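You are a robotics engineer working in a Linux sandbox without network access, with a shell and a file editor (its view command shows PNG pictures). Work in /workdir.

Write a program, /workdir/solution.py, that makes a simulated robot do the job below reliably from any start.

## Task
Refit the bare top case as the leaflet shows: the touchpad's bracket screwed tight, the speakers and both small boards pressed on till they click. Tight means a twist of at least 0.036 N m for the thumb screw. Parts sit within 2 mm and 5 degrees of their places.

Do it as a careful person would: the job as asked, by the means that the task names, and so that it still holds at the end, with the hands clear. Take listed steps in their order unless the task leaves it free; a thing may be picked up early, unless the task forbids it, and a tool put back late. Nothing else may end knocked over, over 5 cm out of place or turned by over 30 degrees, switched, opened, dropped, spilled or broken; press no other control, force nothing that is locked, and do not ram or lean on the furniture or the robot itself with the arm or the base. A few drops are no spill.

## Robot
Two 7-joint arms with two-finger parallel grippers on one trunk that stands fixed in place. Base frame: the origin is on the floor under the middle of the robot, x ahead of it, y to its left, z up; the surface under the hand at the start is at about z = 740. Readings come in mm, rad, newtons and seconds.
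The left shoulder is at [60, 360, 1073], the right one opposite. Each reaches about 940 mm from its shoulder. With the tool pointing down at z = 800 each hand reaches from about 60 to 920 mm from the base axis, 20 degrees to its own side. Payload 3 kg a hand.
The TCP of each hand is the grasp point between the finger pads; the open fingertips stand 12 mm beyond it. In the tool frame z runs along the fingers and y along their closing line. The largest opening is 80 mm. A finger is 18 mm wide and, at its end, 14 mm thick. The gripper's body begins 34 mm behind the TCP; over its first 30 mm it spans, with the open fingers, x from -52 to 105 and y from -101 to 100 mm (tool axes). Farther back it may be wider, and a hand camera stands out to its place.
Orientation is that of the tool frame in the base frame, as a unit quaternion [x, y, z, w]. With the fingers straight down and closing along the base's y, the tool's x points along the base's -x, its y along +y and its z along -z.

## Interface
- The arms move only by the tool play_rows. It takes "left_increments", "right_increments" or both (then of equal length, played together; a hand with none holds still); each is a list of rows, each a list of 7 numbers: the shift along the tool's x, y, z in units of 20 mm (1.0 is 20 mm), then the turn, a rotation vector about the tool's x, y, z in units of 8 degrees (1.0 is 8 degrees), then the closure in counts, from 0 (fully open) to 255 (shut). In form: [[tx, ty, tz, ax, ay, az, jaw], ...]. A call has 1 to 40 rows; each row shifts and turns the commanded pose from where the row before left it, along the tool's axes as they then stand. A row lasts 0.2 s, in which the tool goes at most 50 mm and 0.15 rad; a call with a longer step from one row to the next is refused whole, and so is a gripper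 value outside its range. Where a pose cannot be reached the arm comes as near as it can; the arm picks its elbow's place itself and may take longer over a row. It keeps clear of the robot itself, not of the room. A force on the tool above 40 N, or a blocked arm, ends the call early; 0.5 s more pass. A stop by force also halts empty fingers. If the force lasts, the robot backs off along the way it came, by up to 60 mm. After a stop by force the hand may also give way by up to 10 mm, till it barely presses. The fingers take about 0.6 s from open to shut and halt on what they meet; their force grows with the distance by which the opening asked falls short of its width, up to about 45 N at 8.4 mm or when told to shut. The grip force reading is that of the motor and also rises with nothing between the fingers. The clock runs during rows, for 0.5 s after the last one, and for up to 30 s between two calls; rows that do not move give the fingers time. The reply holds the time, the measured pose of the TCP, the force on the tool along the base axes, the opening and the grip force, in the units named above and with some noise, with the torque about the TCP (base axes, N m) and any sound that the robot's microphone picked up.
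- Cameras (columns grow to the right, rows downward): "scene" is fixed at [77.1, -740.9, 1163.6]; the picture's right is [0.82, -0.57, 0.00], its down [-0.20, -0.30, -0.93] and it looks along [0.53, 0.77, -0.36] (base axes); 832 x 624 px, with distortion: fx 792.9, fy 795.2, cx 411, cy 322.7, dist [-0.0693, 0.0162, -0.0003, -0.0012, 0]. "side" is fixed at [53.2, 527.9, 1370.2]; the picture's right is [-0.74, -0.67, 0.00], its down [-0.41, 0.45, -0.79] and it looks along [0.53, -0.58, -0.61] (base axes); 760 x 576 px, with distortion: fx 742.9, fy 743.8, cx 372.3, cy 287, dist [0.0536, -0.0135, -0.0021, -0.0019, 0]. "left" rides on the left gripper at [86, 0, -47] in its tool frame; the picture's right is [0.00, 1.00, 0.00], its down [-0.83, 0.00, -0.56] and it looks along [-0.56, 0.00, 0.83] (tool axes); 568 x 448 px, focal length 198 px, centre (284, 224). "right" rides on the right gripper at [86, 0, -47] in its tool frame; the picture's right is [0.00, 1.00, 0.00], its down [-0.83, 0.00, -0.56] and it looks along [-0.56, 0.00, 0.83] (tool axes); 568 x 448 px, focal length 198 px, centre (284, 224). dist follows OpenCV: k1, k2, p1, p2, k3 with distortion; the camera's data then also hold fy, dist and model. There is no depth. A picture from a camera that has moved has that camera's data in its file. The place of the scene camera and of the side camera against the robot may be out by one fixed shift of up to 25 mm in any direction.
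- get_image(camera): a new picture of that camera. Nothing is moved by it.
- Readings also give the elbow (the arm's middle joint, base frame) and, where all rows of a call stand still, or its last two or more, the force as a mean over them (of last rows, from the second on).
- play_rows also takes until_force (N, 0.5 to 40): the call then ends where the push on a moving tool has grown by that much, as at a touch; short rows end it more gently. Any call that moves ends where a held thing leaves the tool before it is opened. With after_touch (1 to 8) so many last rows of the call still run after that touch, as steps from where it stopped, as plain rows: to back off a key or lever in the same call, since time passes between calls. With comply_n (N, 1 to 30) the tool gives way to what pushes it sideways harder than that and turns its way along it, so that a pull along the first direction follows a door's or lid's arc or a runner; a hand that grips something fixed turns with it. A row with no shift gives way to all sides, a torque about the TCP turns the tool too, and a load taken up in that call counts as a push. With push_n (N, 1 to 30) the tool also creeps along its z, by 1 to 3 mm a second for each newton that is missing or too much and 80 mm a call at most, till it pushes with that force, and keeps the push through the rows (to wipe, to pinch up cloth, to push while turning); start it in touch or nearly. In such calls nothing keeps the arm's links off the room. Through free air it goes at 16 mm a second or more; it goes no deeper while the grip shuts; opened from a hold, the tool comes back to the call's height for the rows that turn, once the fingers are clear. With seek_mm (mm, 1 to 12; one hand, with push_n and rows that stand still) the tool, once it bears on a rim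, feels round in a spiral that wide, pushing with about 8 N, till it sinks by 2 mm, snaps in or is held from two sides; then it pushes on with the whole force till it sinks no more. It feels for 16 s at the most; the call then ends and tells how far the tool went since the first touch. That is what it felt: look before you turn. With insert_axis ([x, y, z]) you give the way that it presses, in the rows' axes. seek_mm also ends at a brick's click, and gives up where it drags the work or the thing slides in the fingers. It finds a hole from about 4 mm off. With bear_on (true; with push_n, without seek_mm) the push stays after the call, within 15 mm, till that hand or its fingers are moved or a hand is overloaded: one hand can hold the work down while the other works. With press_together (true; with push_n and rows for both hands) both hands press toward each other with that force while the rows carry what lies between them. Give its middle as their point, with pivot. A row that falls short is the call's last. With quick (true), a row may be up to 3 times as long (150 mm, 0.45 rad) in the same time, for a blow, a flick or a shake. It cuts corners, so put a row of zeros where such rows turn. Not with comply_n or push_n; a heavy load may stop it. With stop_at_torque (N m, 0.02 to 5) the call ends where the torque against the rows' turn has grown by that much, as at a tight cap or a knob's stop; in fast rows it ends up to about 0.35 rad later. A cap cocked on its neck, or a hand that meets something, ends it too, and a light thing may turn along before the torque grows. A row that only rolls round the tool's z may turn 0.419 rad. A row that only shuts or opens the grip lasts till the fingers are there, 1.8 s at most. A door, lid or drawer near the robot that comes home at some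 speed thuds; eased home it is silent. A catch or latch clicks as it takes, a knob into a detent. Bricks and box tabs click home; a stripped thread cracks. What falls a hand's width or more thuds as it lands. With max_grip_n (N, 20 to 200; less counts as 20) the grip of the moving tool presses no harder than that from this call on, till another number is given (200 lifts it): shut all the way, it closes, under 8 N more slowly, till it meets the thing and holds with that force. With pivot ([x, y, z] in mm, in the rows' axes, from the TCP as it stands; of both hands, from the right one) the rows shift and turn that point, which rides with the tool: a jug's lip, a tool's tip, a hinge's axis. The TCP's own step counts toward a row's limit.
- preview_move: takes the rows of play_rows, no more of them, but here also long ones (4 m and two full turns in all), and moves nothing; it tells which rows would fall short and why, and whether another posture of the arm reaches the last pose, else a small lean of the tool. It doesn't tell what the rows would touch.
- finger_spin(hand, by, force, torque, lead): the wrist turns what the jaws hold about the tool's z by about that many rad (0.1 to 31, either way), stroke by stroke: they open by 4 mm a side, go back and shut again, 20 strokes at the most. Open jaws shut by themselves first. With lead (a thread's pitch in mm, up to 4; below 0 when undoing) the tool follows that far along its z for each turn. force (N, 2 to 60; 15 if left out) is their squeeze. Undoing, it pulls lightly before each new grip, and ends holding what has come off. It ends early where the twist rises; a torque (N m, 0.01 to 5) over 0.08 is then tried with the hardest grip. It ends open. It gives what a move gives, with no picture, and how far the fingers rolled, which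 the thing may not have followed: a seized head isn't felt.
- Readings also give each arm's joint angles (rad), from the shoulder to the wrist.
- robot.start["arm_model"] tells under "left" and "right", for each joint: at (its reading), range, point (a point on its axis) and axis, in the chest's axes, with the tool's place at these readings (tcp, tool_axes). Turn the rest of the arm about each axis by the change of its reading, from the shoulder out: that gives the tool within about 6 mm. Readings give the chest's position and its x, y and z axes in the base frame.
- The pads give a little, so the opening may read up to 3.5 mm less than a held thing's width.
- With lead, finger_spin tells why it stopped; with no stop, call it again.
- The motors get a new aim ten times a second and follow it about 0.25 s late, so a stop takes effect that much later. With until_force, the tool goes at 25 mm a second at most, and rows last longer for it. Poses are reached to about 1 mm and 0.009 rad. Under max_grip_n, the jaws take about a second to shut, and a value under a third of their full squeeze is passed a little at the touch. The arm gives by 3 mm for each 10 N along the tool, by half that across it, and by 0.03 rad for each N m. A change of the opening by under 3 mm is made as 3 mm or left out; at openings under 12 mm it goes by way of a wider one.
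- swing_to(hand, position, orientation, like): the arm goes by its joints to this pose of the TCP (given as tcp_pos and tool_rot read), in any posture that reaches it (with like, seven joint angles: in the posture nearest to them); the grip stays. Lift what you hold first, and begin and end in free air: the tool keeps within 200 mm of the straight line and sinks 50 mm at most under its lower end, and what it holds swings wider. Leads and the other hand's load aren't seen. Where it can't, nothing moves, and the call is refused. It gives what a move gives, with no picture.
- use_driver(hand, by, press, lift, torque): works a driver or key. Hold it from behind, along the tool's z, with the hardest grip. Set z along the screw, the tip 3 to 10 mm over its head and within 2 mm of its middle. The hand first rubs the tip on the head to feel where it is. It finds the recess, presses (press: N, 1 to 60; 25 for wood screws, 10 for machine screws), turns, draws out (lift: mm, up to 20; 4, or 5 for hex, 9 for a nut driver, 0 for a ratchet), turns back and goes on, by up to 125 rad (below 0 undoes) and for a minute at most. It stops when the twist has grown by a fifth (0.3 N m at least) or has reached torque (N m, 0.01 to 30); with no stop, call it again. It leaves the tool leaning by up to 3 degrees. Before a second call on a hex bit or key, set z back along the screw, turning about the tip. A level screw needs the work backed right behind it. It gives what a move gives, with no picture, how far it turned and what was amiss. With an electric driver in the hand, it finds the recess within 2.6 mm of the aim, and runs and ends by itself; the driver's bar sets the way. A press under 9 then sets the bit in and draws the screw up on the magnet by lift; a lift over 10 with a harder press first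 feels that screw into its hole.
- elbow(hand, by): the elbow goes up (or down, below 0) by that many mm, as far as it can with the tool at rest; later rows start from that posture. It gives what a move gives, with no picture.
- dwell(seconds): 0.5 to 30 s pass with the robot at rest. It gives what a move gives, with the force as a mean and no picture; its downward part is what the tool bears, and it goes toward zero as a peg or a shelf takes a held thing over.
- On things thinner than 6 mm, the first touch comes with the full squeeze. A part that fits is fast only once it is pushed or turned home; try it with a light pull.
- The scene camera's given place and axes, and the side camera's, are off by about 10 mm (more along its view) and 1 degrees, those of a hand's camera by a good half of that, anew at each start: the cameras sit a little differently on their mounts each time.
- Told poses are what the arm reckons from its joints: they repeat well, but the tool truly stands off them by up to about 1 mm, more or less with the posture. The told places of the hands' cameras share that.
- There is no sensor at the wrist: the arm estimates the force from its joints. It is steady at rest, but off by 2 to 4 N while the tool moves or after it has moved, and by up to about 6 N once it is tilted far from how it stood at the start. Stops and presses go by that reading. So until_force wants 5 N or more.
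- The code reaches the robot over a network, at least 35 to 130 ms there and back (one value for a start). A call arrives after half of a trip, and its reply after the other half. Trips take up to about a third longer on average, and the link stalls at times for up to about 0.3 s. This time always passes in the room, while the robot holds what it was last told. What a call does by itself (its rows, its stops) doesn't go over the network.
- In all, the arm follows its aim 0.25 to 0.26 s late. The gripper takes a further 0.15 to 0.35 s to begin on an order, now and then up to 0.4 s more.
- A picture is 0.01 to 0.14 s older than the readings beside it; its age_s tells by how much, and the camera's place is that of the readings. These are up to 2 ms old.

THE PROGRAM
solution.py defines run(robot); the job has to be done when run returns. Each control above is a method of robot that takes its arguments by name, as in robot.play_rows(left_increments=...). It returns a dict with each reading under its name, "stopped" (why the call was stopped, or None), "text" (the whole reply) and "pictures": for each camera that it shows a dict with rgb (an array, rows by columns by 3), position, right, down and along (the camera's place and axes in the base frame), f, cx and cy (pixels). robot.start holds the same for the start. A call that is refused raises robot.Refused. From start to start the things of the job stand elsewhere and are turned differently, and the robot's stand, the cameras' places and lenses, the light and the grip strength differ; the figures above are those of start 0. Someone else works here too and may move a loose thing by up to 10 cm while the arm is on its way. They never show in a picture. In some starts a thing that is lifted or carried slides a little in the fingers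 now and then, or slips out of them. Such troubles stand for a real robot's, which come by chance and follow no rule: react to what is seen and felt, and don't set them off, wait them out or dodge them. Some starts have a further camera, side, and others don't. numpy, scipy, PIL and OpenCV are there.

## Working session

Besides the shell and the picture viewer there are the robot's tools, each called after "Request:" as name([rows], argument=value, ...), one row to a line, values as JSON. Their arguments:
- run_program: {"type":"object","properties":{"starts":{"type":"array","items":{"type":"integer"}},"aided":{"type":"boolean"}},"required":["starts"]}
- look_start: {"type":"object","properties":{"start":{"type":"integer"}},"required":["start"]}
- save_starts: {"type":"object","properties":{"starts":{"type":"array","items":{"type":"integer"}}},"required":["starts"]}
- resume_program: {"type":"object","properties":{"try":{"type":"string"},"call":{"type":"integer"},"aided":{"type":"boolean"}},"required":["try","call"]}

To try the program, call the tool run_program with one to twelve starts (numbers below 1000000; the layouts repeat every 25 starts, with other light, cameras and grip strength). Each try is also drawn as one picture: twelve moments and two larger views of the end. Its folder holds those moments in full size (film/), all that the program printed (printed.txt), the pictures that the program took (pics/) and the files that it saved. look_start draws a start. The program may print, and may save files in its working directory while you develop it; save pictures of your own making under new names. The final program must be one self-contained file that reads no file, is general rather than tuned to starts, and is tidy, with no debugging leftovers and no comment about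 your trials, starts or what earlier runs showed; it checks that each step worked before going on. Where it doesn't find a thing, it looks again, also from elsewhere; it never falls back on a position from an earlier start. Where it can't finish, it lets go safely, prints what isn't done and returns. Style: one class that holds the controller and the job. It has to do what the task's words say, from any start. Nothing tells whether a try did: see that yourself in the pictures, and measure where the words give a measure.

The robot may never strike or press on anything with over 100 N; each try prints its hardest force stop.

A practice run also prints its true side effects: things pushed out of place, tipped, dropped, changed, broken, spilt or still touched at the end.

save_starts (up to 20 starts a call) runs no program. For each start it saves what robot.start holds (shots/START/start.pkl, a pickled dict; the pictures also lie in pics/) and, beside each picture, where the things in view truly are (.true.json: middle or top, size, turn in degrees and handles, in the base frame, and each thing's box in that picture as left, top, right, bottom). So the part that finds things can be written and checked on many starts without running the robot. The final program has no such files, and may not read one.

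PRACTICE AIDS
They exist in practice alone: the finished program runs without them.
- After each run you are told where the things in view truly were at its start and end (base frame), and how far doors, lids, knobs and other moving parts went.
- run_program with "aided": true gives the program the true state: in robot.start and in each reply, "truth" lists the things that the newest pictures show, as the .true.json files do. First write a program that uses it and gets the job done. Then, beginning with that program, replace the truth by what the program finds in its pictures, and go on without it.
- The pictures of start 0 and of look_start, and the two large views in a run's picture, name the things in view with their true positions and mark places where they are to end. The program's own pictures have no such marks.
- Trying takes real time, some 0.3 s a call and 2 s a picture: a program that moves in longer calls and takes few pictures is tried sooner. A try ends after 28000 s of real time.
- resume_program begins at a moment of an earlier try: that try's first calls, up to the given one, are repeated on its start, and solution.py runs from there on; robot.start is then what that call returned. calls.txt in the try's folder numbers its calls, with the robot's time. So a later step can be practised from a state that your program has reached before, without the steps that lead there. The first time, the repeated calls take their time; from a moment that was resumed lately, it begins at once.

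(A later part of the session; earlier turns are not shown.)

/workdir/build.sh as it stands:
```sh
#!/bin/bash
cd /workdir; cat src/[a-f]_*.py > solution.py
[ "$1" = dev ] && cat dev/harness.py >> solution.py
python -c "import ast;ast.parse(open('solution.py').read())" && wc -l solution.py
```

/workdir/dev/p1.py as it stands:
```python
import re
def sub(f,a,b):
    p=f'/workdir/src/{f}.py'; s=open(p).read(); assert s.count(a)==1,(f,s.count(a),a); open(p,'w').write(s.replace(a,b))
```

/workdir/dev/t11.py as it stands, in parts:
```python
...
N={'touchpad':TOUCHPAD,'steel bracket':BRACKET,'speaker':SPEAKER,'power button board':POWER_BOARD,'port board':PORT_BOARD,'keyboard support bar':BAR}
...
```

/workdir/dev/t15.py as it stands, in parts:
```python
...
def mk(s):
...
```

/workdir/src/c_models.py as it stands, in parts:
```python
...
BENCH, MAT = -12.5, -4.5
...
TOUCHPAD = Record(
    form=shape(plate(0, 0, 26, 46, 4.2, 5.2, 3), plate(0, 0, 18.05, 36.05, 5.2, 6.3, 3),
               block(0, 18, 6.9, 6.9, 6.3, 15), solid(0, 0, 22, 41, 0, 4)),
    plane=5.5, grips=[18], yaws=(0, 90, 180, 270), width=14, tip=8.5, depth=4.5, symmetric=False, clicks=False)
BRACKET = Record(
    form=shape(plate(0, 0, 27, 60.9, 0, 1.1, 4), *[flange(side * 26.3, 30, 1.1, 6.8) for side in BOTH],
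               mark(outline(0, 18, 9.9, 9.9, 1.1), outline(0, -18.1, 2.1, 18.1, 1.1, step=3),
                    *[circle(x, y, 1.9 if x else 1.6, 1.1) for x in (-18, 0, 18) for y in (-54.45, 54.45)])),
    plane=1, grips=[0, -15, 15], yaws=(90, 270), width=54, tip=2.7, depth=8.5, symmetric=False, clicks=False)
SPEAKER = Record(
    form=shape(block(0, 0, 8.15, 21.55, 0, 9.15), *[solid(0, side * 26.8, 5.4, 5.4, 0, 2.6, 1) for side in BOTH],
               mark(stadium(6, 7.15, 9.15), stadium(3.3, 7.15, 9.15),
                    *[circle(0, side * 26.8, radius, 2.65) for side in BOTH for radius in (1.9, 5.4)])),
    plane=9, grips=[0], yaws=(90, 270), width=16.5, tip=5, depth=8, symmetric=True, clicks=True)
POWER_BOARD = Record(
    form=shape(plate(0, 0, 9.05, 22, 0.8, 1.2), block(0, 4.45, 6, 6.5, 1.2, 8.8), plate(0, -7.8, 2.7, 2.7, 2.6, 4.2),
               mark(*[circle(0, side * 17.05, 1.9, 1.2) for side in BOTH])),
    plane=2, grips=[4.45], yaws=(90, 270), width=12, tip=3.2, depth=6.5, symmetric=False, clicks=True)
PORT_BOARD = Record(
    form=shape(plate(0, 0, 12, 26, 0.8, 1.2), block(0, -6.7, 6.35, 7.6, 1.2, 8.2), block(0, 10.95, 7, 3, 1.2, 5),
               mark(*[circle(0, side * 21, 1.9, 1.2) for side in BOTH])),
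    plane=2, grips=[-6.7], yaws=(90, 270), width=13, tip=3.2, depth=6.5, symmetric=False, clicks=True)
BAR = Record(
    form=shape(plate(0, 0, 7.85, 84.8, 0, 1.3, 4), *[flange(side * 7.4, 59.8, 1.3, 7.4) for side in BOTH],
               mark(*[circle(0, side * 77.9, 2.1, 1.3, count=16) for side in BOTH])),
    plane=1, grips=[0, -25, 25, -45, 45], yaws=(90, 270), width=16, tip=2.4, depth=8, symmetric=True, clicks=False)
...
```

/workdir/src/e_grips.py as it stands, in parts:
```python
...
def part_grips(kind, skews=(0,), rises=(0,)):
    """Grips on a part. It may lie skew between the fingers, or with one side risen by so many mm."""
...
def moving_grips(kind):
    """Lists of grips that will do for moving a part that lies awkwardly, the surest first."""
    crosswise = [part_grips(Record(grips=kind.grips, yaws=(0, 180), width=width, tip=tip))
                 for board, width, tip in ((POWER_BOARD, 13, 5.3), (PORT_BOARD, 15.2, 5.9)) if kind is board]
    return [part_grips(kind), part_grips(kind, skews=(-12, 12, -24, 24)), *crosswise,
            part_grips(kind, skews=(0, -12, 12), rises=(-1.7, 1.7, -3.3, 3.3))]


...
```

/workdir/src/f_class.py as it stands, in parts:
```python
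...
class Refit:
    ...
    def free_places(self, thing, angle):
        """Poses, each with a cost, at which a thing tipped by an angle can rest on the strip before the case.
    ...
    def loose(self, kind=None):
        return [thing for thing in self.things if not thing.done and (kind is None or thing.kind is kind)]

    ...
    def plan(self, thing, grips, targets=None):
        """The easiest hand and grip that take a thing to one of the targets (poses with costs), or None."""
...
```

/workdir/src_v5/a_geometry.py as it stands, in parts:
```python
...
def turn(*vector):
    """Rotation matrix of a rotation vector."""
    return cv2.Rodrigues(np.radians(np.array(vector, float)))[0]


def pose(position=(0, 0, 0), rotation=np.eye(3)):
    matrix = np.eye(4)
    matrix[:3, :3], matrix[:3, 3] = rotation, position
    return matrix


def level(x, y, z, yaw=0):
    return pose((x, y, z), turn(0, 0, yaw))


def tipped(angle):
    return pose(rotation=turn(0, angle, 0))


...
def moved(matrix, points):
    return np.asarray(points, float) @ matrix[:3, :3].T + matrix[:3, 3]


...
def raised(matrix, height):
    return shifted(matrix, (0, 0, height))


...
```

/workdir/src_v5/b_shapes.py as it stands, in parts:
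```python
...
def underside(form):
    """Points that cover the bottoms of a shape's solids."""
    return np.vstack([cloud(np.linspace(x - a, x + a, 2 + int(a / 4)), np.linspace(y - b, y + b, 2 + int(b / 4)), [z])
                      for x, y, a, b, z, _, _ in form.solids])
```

```bash
cd /workdir && ./build.sh dev && cd dev && (seq 0 24 | OMP_NUM_THREADS=1 xargs -P2 -n13 python t15.py | sort -n | cut -c1-220); grep -n -m3 -E "slipped|no grip" ../runs/023_start259/log.txt; head -5 t11.py; cat e10.py | head -40
```

```text
1630 solution.py
0 Ar3/L0 Ar4/L0 Al2/L0 to:l2/L0 br:r2/L0 S:l3/L0 S:l4/L0 S:r3/L0 S:r4/L0 lef:l3/L0 rig:l3/L0 pow:r1/L0 por:r2/L0 sup:r1/L0 6
1 ANONE Ar4/L0 to:r2/L0 br:l3/L0 S:Hl3/L0>l3/L0 S:l4/L0 S:r3/L0 S:r4/L0 lef:l3/L0 rig:l3/L0 pow:r2/L0 por:r2/L0 sup:r1/L0 2
2 to:l7/L15 br:l3/L0 S:l3/L0 S:l4/L0 S:r3/L0 S:r4/L0 lef:l3/L0 rig:l3/L0 pow:r6/L8 por:r2/L0 sup:r7/L8 0
3 to:l2/L0 br:l3/L0 S:l3/L0 S:r4/L0 S:r3/L0 S:r4/L0 lef:l3/L0 rig:l3/L0 pow:r1/L0 por:r2/L0 sup:r1/L0 0
4 to:l1/L0 br:l3/L0 S:l3/L0 S:r4/L0 S:r3/L0 S:ANONE>Hl3/L0>r4/L0 lef:l3/L0 rig:r5/L0 pow:r9/L15 por:r2/L0 sup:r13/L20 0
5 Ar1/L0 Al2/L0 to:l1/L0 br:l3/L0 S:l3/L0 S:l4/L0 S:r3/L0 S:r4/L0 lef:l3/L0 rig:l3/L0 pow:r2/L0 por:r2/L0 sup:r1/L0 4
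6 to:l2/L0 br:l3/L0 S:l3/L0 S:l4/L0 S:r3/L0 S:r4/L0 lef:l3/L0 rig:l3/L0 pow:l4/L0 por:r2/L0 sup:l1/L0 0
7 to:l1/L0 br:l3/L0 S:l3/L0 S:l4/L0 S:l3/L0 S:r4/L0 lef:l3/L0 rig:l3/L0 pow:l1/L0 por:r2/L0 sup:l1/L0 0
8 to:l2/L0 br:l3/L0 S:l3/L0 S:Hl1/L0>l4/L0 S:r3/L0 S:Ar5/L0>Hr3/L0>r4/L0 lef:l3/L0 rig:l3/L0 pow:r1/L0 por:r2/L0 sup:r1/L0 1
9 Al2/L0 to:l1/L0 br:l3/L0 S:l3/L0 S:Ar7/L0>l4/L0 S:r3/L0 S:r4/L0 lef:l3/L0 rig:l3/L0 pow:l4/L0 por:r2/L0 sup:l1/L0 2
10 to:l2/L0 br:l3/L0 S:Ar5/L0>Hr3/L0>l3/L0 S:l4/L0 S:Ar10/L8>Hr3/L0>l3/L0 S:Hr8/L0>l4/L0 lef:l3/L0 rig:l3/L0 pow:l4/L0 por:r2/L0 sup:l1/L0 1
11 to:r4/L8 br:l2/L0 S:Hr1/L0>r3/L0 S:r4/L0 S:r4/L0 S:Ar5/L0>r4/L0 lef:r3/L0 rig:r3/L0 pow:r2/L0 por:r2/L0 sup:r1/L0 1
12 to:l2/L0 br:l3/L0 S:l3/L0 S:l4/L0 S:r3/L0 S:r4/L0 lef:l3/L0 rig:l3/L0 pow:r2/L0 por:r2/L0 sup:r1/L0 0
13 to:l1/L0 br:l3/L0 S:l3/L0 S:l4/L0 S:r3/L0 S:r4/L0 lef:l3/L0 rig:l3/L0 pow:r1/L0 por:r2/L0 sup:r1/L0 0
14 Ar1/L0 to:l1/L0 br:l3/L0 S:l3/L0 S:l4/L0 S:Ar8/L8>l3/L0 S:r4/L0 lef:l3/L0 rig:l3/L0 pow:l2/L0 por:r2/L0 sup:l1/L0 2
15 Al8/L0 to:l1/L0 br:l3/L0 S:Hl3/L0>l3/L0 S:l4/L0 S:r3/L0 S:r4/L0 lef:l3/L0 rig:l3/L0 pow:l5/L0 por:r2/L0 sup:l1/L0 1
16 to:l7/L10 br:l3/L0 S:l3/L0 S:l4/L0 S:Ar21/L38>l3/L0 S:Ar16/L30>l4/L0 lef:l3/L0 rig:l3/L0 pow:>r1/L0>l2/L0 por:r2/L0 sup:l11/L15 1
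17 to:l1/L0 br:l3/L0 S:l3/L0 S:l4/L0 S:Ar6/L0>l3/L0 S:r4/L0 lef:l3/L0 rig:l3/L0 pow:l1/L0 por:r2/L0 sup:l1/L0 1
18 to:l2/L0 br:l3/L0 S:l3/L0 S:Al14/L15>Hl3/L0>l4/L0 S:Ar7/L0>Ur11/L0>r3/L0 S:r4/L0 lef:l3/L0 rig:l3/L0 pow:r1/L0 por:r2/L0 sup:r1/L0 4
19 to:l5/L10 br:l3/L0 S:l3/L0 S:l4/L0 S:Ar11/L20>l3/L0 S:r5/L0 lef:l3/L0 rig:l3/L0 pow:l17/L30 por:r3/L0 sup:l7/L8 1
20 to:l1/L0 br:l3/L0 S:l3/L0 S:Ar7/L0>l4/L0 S:r3/L0 S:l4/L0 lef:l3/L0 rig:l3/L0 pow:l9/L20 por:r2/L0 sup:l4/L0 1
21 to:r1/L0 br:l3/L0 S:Ar5/L0>l3/L0 S:Hr1/L0>l4/L0 S:r3/L0 S:r4/L0 lef:l3/L0 rig:l3/L0 pow:r1/L0 por:r2/L0 sup:r1/L0 1
22 to:l9/L20 br:l3/L0 S:l3/L0 S:l4/L0 S:Hr1/L0>r3/L0 S:r4/L0 lef:l3/L0 rig:l3/L0 pow:r6/L8 por:r2/L0 sup:r7/L8 0
23 Ar3/L0 to:l2/L0 br:l3/L0 S:l3/L0 S:l4/L0 S:r3/L0 S:r4/L0 lef:l3/L0 rig:l3/L0 pow:r1/L0 por:r2/L0 sup:r1/L0 2
24 Ar3/L0 Al3/L0 to:r2/L0 br:r2/L0 S:r3/L0 S:r4/L0 S:r3/L0 S:r4/L0 lef:l3/L0 rig:l3/L0 pow:r2/L0 por:r2/L0 sup:r1/L0 4
991: 993.1    line_up !! RuntimeError('it has slipped out of the fingers')
992: 993.1   lower_onto !! RuntimeError('it has slipped out of the fingers')
993: 993.1  install !! RuntimeError('it has slipped out of the fingers')
from lib import *
cal=pickle.load(open('cal.pkl','rb'))
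N={'touchpad':TOUCHPAD,'steel bracket':BRACKET,'speaker':SPEAKER,'power button board':POWER_BOARD,'port board':PORT_BOARD,'keyboard support bar':BAR}
def views(s): return [load(f'/workdir/runs/007_start{s}/{n}_{h}.pkl',nudge(cal[s,h][:6])) for h in('left','right') for n in('S','K0','K1','K3')]
if __name__=='__main__':

def run(robot):
    _S.job = J = Refit(_Proxy(robot))
    J.persist("ready", J.get_ready)
    res=[]
    for theta in (-3,-9,0,-12,-6,3,-15,-3,-9,0):
        def step():
            s=min(J.loose(THUMB_SCREW) or [J.screw_for(level(0,0,0))], key=lambda s:(posture(s.pose)!=LYING, (inverse(J.case)@s.pose)[0,3]))
            J.examine(s)
            if posture(s.pose)==UPRIGHT:
                plan=J.plan(s,head_grips(UPRIGHT),J.free_places(s,UPRIGHT))
                J.pick(s,plan); s.grip.tool=tipped(-25)@s.grip.tool if abs(s.grip.tool[1,1])>.9 else s.grip.tool@tipped(25)
                J.set_down(plan.target); return False
            if posture(s.pose)!=LYING:
                J.set_aside(s); return False
            plan=J.plan(s,shank_grips(LYING))
            if not plan: J.set_aside(s); return False
            J.pick(s,plan); J.hand_over()
            if s.angle!=UPRIGHT: J.put_down(); return False
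            s.grip.tool=inverse(tipped(theta))@s.grip.tool
            h=s.hand
            J.put_down(); at=s.pose
            J.examine(s)
            res.append('%s%+d:%d'%(h[0],theta,round(tilt(s.pose)))); return True
        J.persist('x',step)
    J.persist("clear", J.retire)
    print(' '.join(res))
```

```bash
cd /workdir/dev && cat t45.py | head -30; cat rep.py | head -50; sed -n 993,1030p ../runs/023_start259/log.txt | cut -c1-150 | grep -v "  #"
```

```text
from rep import *
def job(R,hand,fitted,known=()):
    J=Refit.__new__(Refit); J.case=R.case[hand]; J.things=[]; J.blanks=[]; J.leaflet=None; J.held=None
    for kind,seat in ((TOUCHPAD,(WINDOW_X,0,-3.8)),(BRACKET,(WINDOW_X,0,2.7))): J.add(kind,J.case@level(*seat)).done=True
    for h in HOLES[:fitted]: J.add(THUMB_SCREW,J.case@level(*h,7.5)).done=True
    for k,p in ((SPEAKER,(-135.4,300.5,4.4,-6)),(SPEAKER,(-135.5,200,4.3,8)),(POWER_BOARD,(-10.4,-214,3.7)),(PORT_BOARD,(-10,-305,3.8)),(BAR,(-105,-275,3.6,2))): J.add(k,J.case@level(*p))
    return J
if __name__=='__main__':
  for run,true,sets in (('021_start240',(-87.4,-154.4),((426,430),(479,522),(598,641))),):
    R=Run(run); J=job(R,'right',3)
    for a,b in sets:
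        views=[R.view(n) for n in R.im if a<=n<=b]; t=time.time()
        area=np.repeat(J.case[:2,3],2)+(-250,220,-432,432) if len(views)>5 else around(J.case@level(-75,-119,0),130)
        sp=J.screw_spots(views,area,10 if len(views)>5 else 3); print(a,'%.0fs'%(time.time()-t),[tuple(moved(inverse(J.case),s)[:2].round().astype(int).tolist()) for s in sp])
"""replay a recorded run; hook(n, job) is called before call n"""
from lib import *
import re
def record(run):
    out=[]
    if not os.path.exists(f'/workdir/runs/{run}/rec.pkl'): return out
    f=open(f'/workdir/runs/{run}/rec.pkl','rb')
    while True:
        try: out.append(pickle.load(f))
        except Exception: break
    return out
def toldof(r,h): return pose(r[h+'_tcp_pos'],Rotation.from_quat(r[h+'_tool_rot']).as_matrix())
class Run:
    def __init__(s,run):
        s.R=record(run); s.name=run; s.start=int(run.split('start')[1]); s.mount={}; s.case=None; s.dir=d=f'/workdir/runs/{run}/'
        pngs=sorted([f for f in os.listdir(d+'pics') if f.endswith('.png') and not f.startswith('000_')],key=lambda f:int(f.split('_')[0])); s.im={}; w={'l':80,'r':80}
        s.lines=open(d+'log.txt').read().split('\n')
        for l in s.lines:
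            if m:=re.search(r'#(\d+) ([lr]) .* w ([\d.]+) F',l): w[m[2]]=float(m[3])
            if m:=re.search(r'#(\d+) image (\w+)',l): f=pngs[len(s.im)]; assert m[2] in f; s.im[int(m[1])]=(m[2],d+'pics/'+f,w[m[2][0]])
        fn=d+'cal.pkl'
        if os.path.exists(fn): s.mount,s.case=pickle.load(open(fn,'rb'))
        else:
            mount={}; C=[]
            for h in SIDE:
                m,c,sup=calibrate([s.view(i) for i in s.im if i>2 and s.im[i][0]==h][:5],casec(s.start)); mount[h]=m; C.append(c)
            s.mount,s.case=mount,dict(zip(SIDE,C)); pickle.dump((s.mount,s.case),open(fn,'wb'))
    def picture(s,n):
        h,f,w=s.im[n]; p=dict(s.R[n][2]['pictures'][h]) if s.R else json.load(open(f[:-3]+'json')); p['rgb']=cv2.imread(f)[...,::-1].copy(); return p
    def view(s,n):
        h,f,w=s.im[n]; p=s.picture(n); Rm=np.c_[p['right'],p['down'],p['along']]; tcp=np.array(p['position'])-Rm@CAMERA[:3,:3].T@CAMERA[:3,3]
        if s.R:
            k=n
            while h+'_tcp_pos' not in s.R[k][2]: k-=1
            tcp=np.array(s.R[k][2][h+'_tcp_pos'])
        v=view_of(p,tcp,w,s.mount.get(h,np.eye(4))); v.hand=h; v.name=f'{s.name[:3]}/{s.start}#{n}'; v.rgb=p['rgb']; v.tool=v.told@inverse(CAMERA); return v
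    def truth(s,n,name='thumb screw'):
        t=s.R and s.R[n][2].get('truth') or []; t=t['things'] if isinstance(t,dict) else t
        return [x for x in t if x['name']==name]
def crop(v,P,r=16,s=300,txt=''):
    q=moved(inverse(v.camera),P); u=project(v,q); k=r*v.focal/q[2]
    M=np.array([[-s/(2*k),0,s/2+u[0]*s/(2*k)],[0,-s/(2*k),s/2+u[1]*s/(2*k)]])
    im=cv2.warpAffine(v.rgb[...,::-1].copy(),M,(s,s),flags=cv2.INTER_CUBIC); im=(255*(im/255.)**0.7).astype(np.uint8); cv2.putText(im,txt or v.name,(3,14),0,0.5,(0,0,255),1); v.M=M; return im
def draw(im,v,form,T,col=(0,255,255)):
    P,u,n=visible(v,form,inverse(v.camera)@T)
    for q in u@v.M[:,:2].T+v.M[:,2]: cv2.circle(im,(int(round(q[0])),int(round(q[1]))),1,col,-1)
    return im
 993.1  install !! RuntimeError('it has slipped out of the fingers')
 993.1  install port <-31.1 -105.0 2.0 y0.0 t0.0>
 993.1   make_room port<-22.9 -191.2 0.1 y0.1 t0.0> <-31.1 -105.0 2.0 y0.0 t0.0>
 993.1   plan port<-22.9 -191.2 0.1 y0.1 t0.0> [20] [[<-31.1 -105.0 2.0 y0.0 t0.0> 0]] -> plan(right c0.6 w13 <-31.1 -105.0 2.0 y0.0 t0.0>) 
 993.1   examine port<-22.9 -191.2 0.1 y0.1 t0.0> right
 999.0    recognise port<-22.9 -191.2 0.1 y0.1 t0.0>
 999.0     fit_part port <-22.9 -191.2 0.1 y0.1 t0.0> [. .] [10] -> [<-21.2 -191.5 -0.0 y-178.4 t0.0> 0.27] 
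 999.0     find_part port [. .] [4] 752.22 [10] -> [<-21.2 -200.8 1.9 y1.3 t26.0> 0.81] 
 999.0    recognise -> <-21.2 -200.8 1.9 y1.3 t26.0> 
 999.0   sits port<-21.2 -200.8 1.9 y1.3 t26.0> <-31.1 -105.0 2.0 y0.0 t0.0>
 999.0   sits -> False 
 999.0   plan port<-21.2 -200.8 1.9 y1.3 t26.0> [20] [[<-31.1 -105.0 2.0 y0.0 t0.0> 0]] -> None 
 999.0   set_aside port<-21.2 -200.8 1.9 y1.3 t26.0>
 999.0    plan port<-21.2 -200.8 1.9 y1.3 t26.0> [20] [72] -> None 
 999.0    plan port<-21.2 -200.8 1.9 y1.3 t26.0> [80] [72] -> None 
 999.0   set_aside !! RuntimeError('no grip reaches the part')
 999.0  install !! RuntimeError('no grip reaches the part')
 999.0  install port <-31.1 -105.0 2.0 y0.0 t0.0>
 999.0   make_room port<-21.2 -200.8 1.9 y1.3 t26.0> <-31.1 -105.0 2.0 y0.0 t0.0>
 999.0   plan port<-21.2 -200.8 1.9 y1.3 t26.0> [20] [[<-31.1 -105.0 2.0 y0.0 t0.0> 0]] -> None 
 999.0   examine port<-21.2 -200.8 1.9 y1.3 t26.0> None
1006.1    recognise port<-21.2 -200.8 1.9 y1.3 t26.0>
1006.1     fit_part port <-21.2 -200.8 1.9 y1.3 t26.0> [. .] [10] -> [<-21.0 -200.6 1.9 y1.4 t26.4> 0.81] 
1006.1    recognise -> <-21.0 -200.6 1.9 y1.4 t26.4> 
1006.1   sits port<-21.0 -200.6 1.9 y1.4 t26.4> <-31.1 -105.0 2.0 y0.0 t0.0>
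1006.1   sits -> False 
1006.1   plan port<-21.0 -200.6 1.9 y1.4 t26.4> [20] [[<-31.1 -105.0 2.0 y0.0 t0.0> 0]] -> None 
1006.1   set_aside port<-21.0 -200.6 1.9 y1.4 t26.4>
1006.1    plan port<-21.0 -200.6 1.9 y1.4 t26.4> [20] [72] -> None 
1006.1    plan port<-21.0 -200.6 1.9 y1.4 t26.4> [80] [72] -> None 
```

```bash
cd /workdir/dev && cat > t46.py <<'EOF'
from t15 import *
r=mk(9)
names={id(v):k for k,v in N.items()}
def tryit(r,part):
    for i,g in enumerate(moving_grips(part.kind)):
        if p:=r.plan(part,g,r.free_places(part,0)): return f'{i}{p.hand[0]}{p.cost:.0f}'
    return '--'
port=r.loose(PORT_BOARD)[0]; old=port.pose
for sgn in (1,-1):
    port.pose=r.case@level(-21,-200.6,1.9,1.4)@tipped(26*sgn); print('259',sgn,tryit(r,port))
port.pose=old
for k in (SPEAKER,POWER_BOARD,PORT_BOARD,BAR,TOUCHPAD,BRACKET):
    part=r.loose(k)[0]; old=part.pose; o=[]; t0=time.time()
    for yaw in (0,70):
      for axis in ((0,1,0),(1,0,0)):
        for a in (-38,-26,-14,7,20,32):
            T=level(-150,60,0,yaw)@pose(rotation=turn(*np.multiply(axis,a))); low=moved(T,underside(k.form))[:,2].min(); hi=moved(T,underside(k.form))[:,2].max()
            if hi-low>24: continue
            part.pose=r.case@raised(T,MAT-low); o.append(f"{'PR'[axis[1]]}{a}:{tryit(r,part)}")
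    part.pose=old; print(names[id(k)],' '.join(o),round(time.time()-t0),flush=True)
EOF
python t46.py
```

```text
259 1 --
259 -1 2r6
speaker R-38:2r12 R-26:2r8 R-14:1r11 R7:0r2 R20:2r6 R32:2r9 P-14:0r3 P7:0r2 P20:0r4 R-38:2l12 R-26:2l8 R-14:1l11 R7:0l2 R20:2l6 R32:2l9 P-14:0l3 P7:0l2 P20:0l4 5
power button board R-38:2l7 R-26:2l5 R-14:2l4 R7:0r4 R20:2l4 R32:2l6 P-26:0r4 P-14:0r3 P7:0r2 P20:0r4 P32:0r5 R-38:2r6 R-26:2r5 R-14:2r3 R7:0l5 R20:2r4 R32:2r6 P-26:0l5 P-14:0l3 P7:0l2 P20:0l4 P32:0l5 7
port board R-38:2l7 R-26:2l5 R-14:2l4 R7:0r4 R20:2l4 R32:2l6 P-26:0r4 P-14:0r3 P7:0r2 P20:0r4 R-38:2r6 R-26:2r5 R-14:2r3 R7:0l4 R20:2r4 R32:2r6 P-26:0l5 P-14:0l3 P7:0l2 P20:0l4 5
keyboard support bar R-38:-- R-26:-- R-14:2r7 R7:-- R20:2r13 R32:-- P7:0r3 R-38:-- R-26:-- R-14:1l15 R7:2l16 R20:2r13 R32:-- P7:0l3 14
touchpad R-14:0r5 R7:0r4 R20:0r6 P7:0r4 R-14:0l6 R7:0l5 R20:0l6 P7:0l5 4
steel bracket R-14:2r15 R7:1l13 R20:-- P7:0r5 R-14:2l15 R7:1r13 R20:-- P7:0l5 5
```

```bash
cd /workdir/dev && python - <<'EOF'
from p1 import sub
sub('e_grips','''        tool = pose((-middle[0], along - middle[1], kind.tip - 0.6 * abs(rise) - corner[2]), rotation)
''','''        tool = pose((-middle[0], along - middle[1], max(kind.tip - 0.6 * abs(rise), 2.4) - corner[2]), rotation)
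''')
sub('e_grips','''            part_grips(kind, skews=(0, -12, 12), rises=(-1.7, 1.7, -3.3, 3.3))]''','''            part_grips(kind, skews=(0, -12, 12), rises=np.linspace(-3.5, 3.5, 8))]''')
EOF
cd .. && ./build.sh dev && cd dev && python t46.py
```

```text
1630 solution.py
259 1 --
259 -1 2r6
speaker R-38:2r12 R-26:2r7 R-14:1r11 R7:0r2 R20:2r6 R32:2r9 P-14:0r3 P7:0r2 P20:0r4 R-38:2l12 R-26:2l8 R-14:1l11 R7:0l2 R20:2l7 R32:2l9 P-14:0l3 P7:0l2 P20:0l4 4
power button board R-38:2l7 R-26:2l5 R-14:2l4 R7:0r4 R20:2l4 R32:2l6 P-26:0r4 P-14:0r3 P7:0r2 P20:0r4 P32:0r5 R-38:2r6 R-26:2r5 R-14:2r3 R7:0l5 R20:2r4 R32:2r6 P-26:0l5 P-14:0l3 P7:0l2 P20:0l4 P32:0l5 6
port board R-38:2l7 R-26:2l5 R-14:2l4 R7:0r4 R20:2l4 R32:2l6 P-26:0r4 P-14:0r3 P7:0r2 P20:0r4 R-38:2r6 R-26:2r5 R-14:2r3 R7:0l4 R20:2r4 R32:2r6 P-26:0l5 P-14:0l3 P7:0l2 P20:0l4 5
keyboard support bar R-38:2r12 R-26:2r9 R-14:2r5 R7:2r5 R20:2r7 R32:2r9 P7:0r3 R-38:2l12 R-26:2l9 R-14:1l15 R7:2l5 R20:2l7 R32:2l10 P7:0l3 16
touchpad R-14:0r5 R7:0r4 R20:0r6 P7:0r4 R-14:0l6 R7:0l5 R20:0l6 P7:0l5 4
steel bracket R-14:2r12 R7:1l13 R20:2r15 P7:0r5 R-14:2l12 R7:1r13 R20:2l15 P7:0l5 6
```

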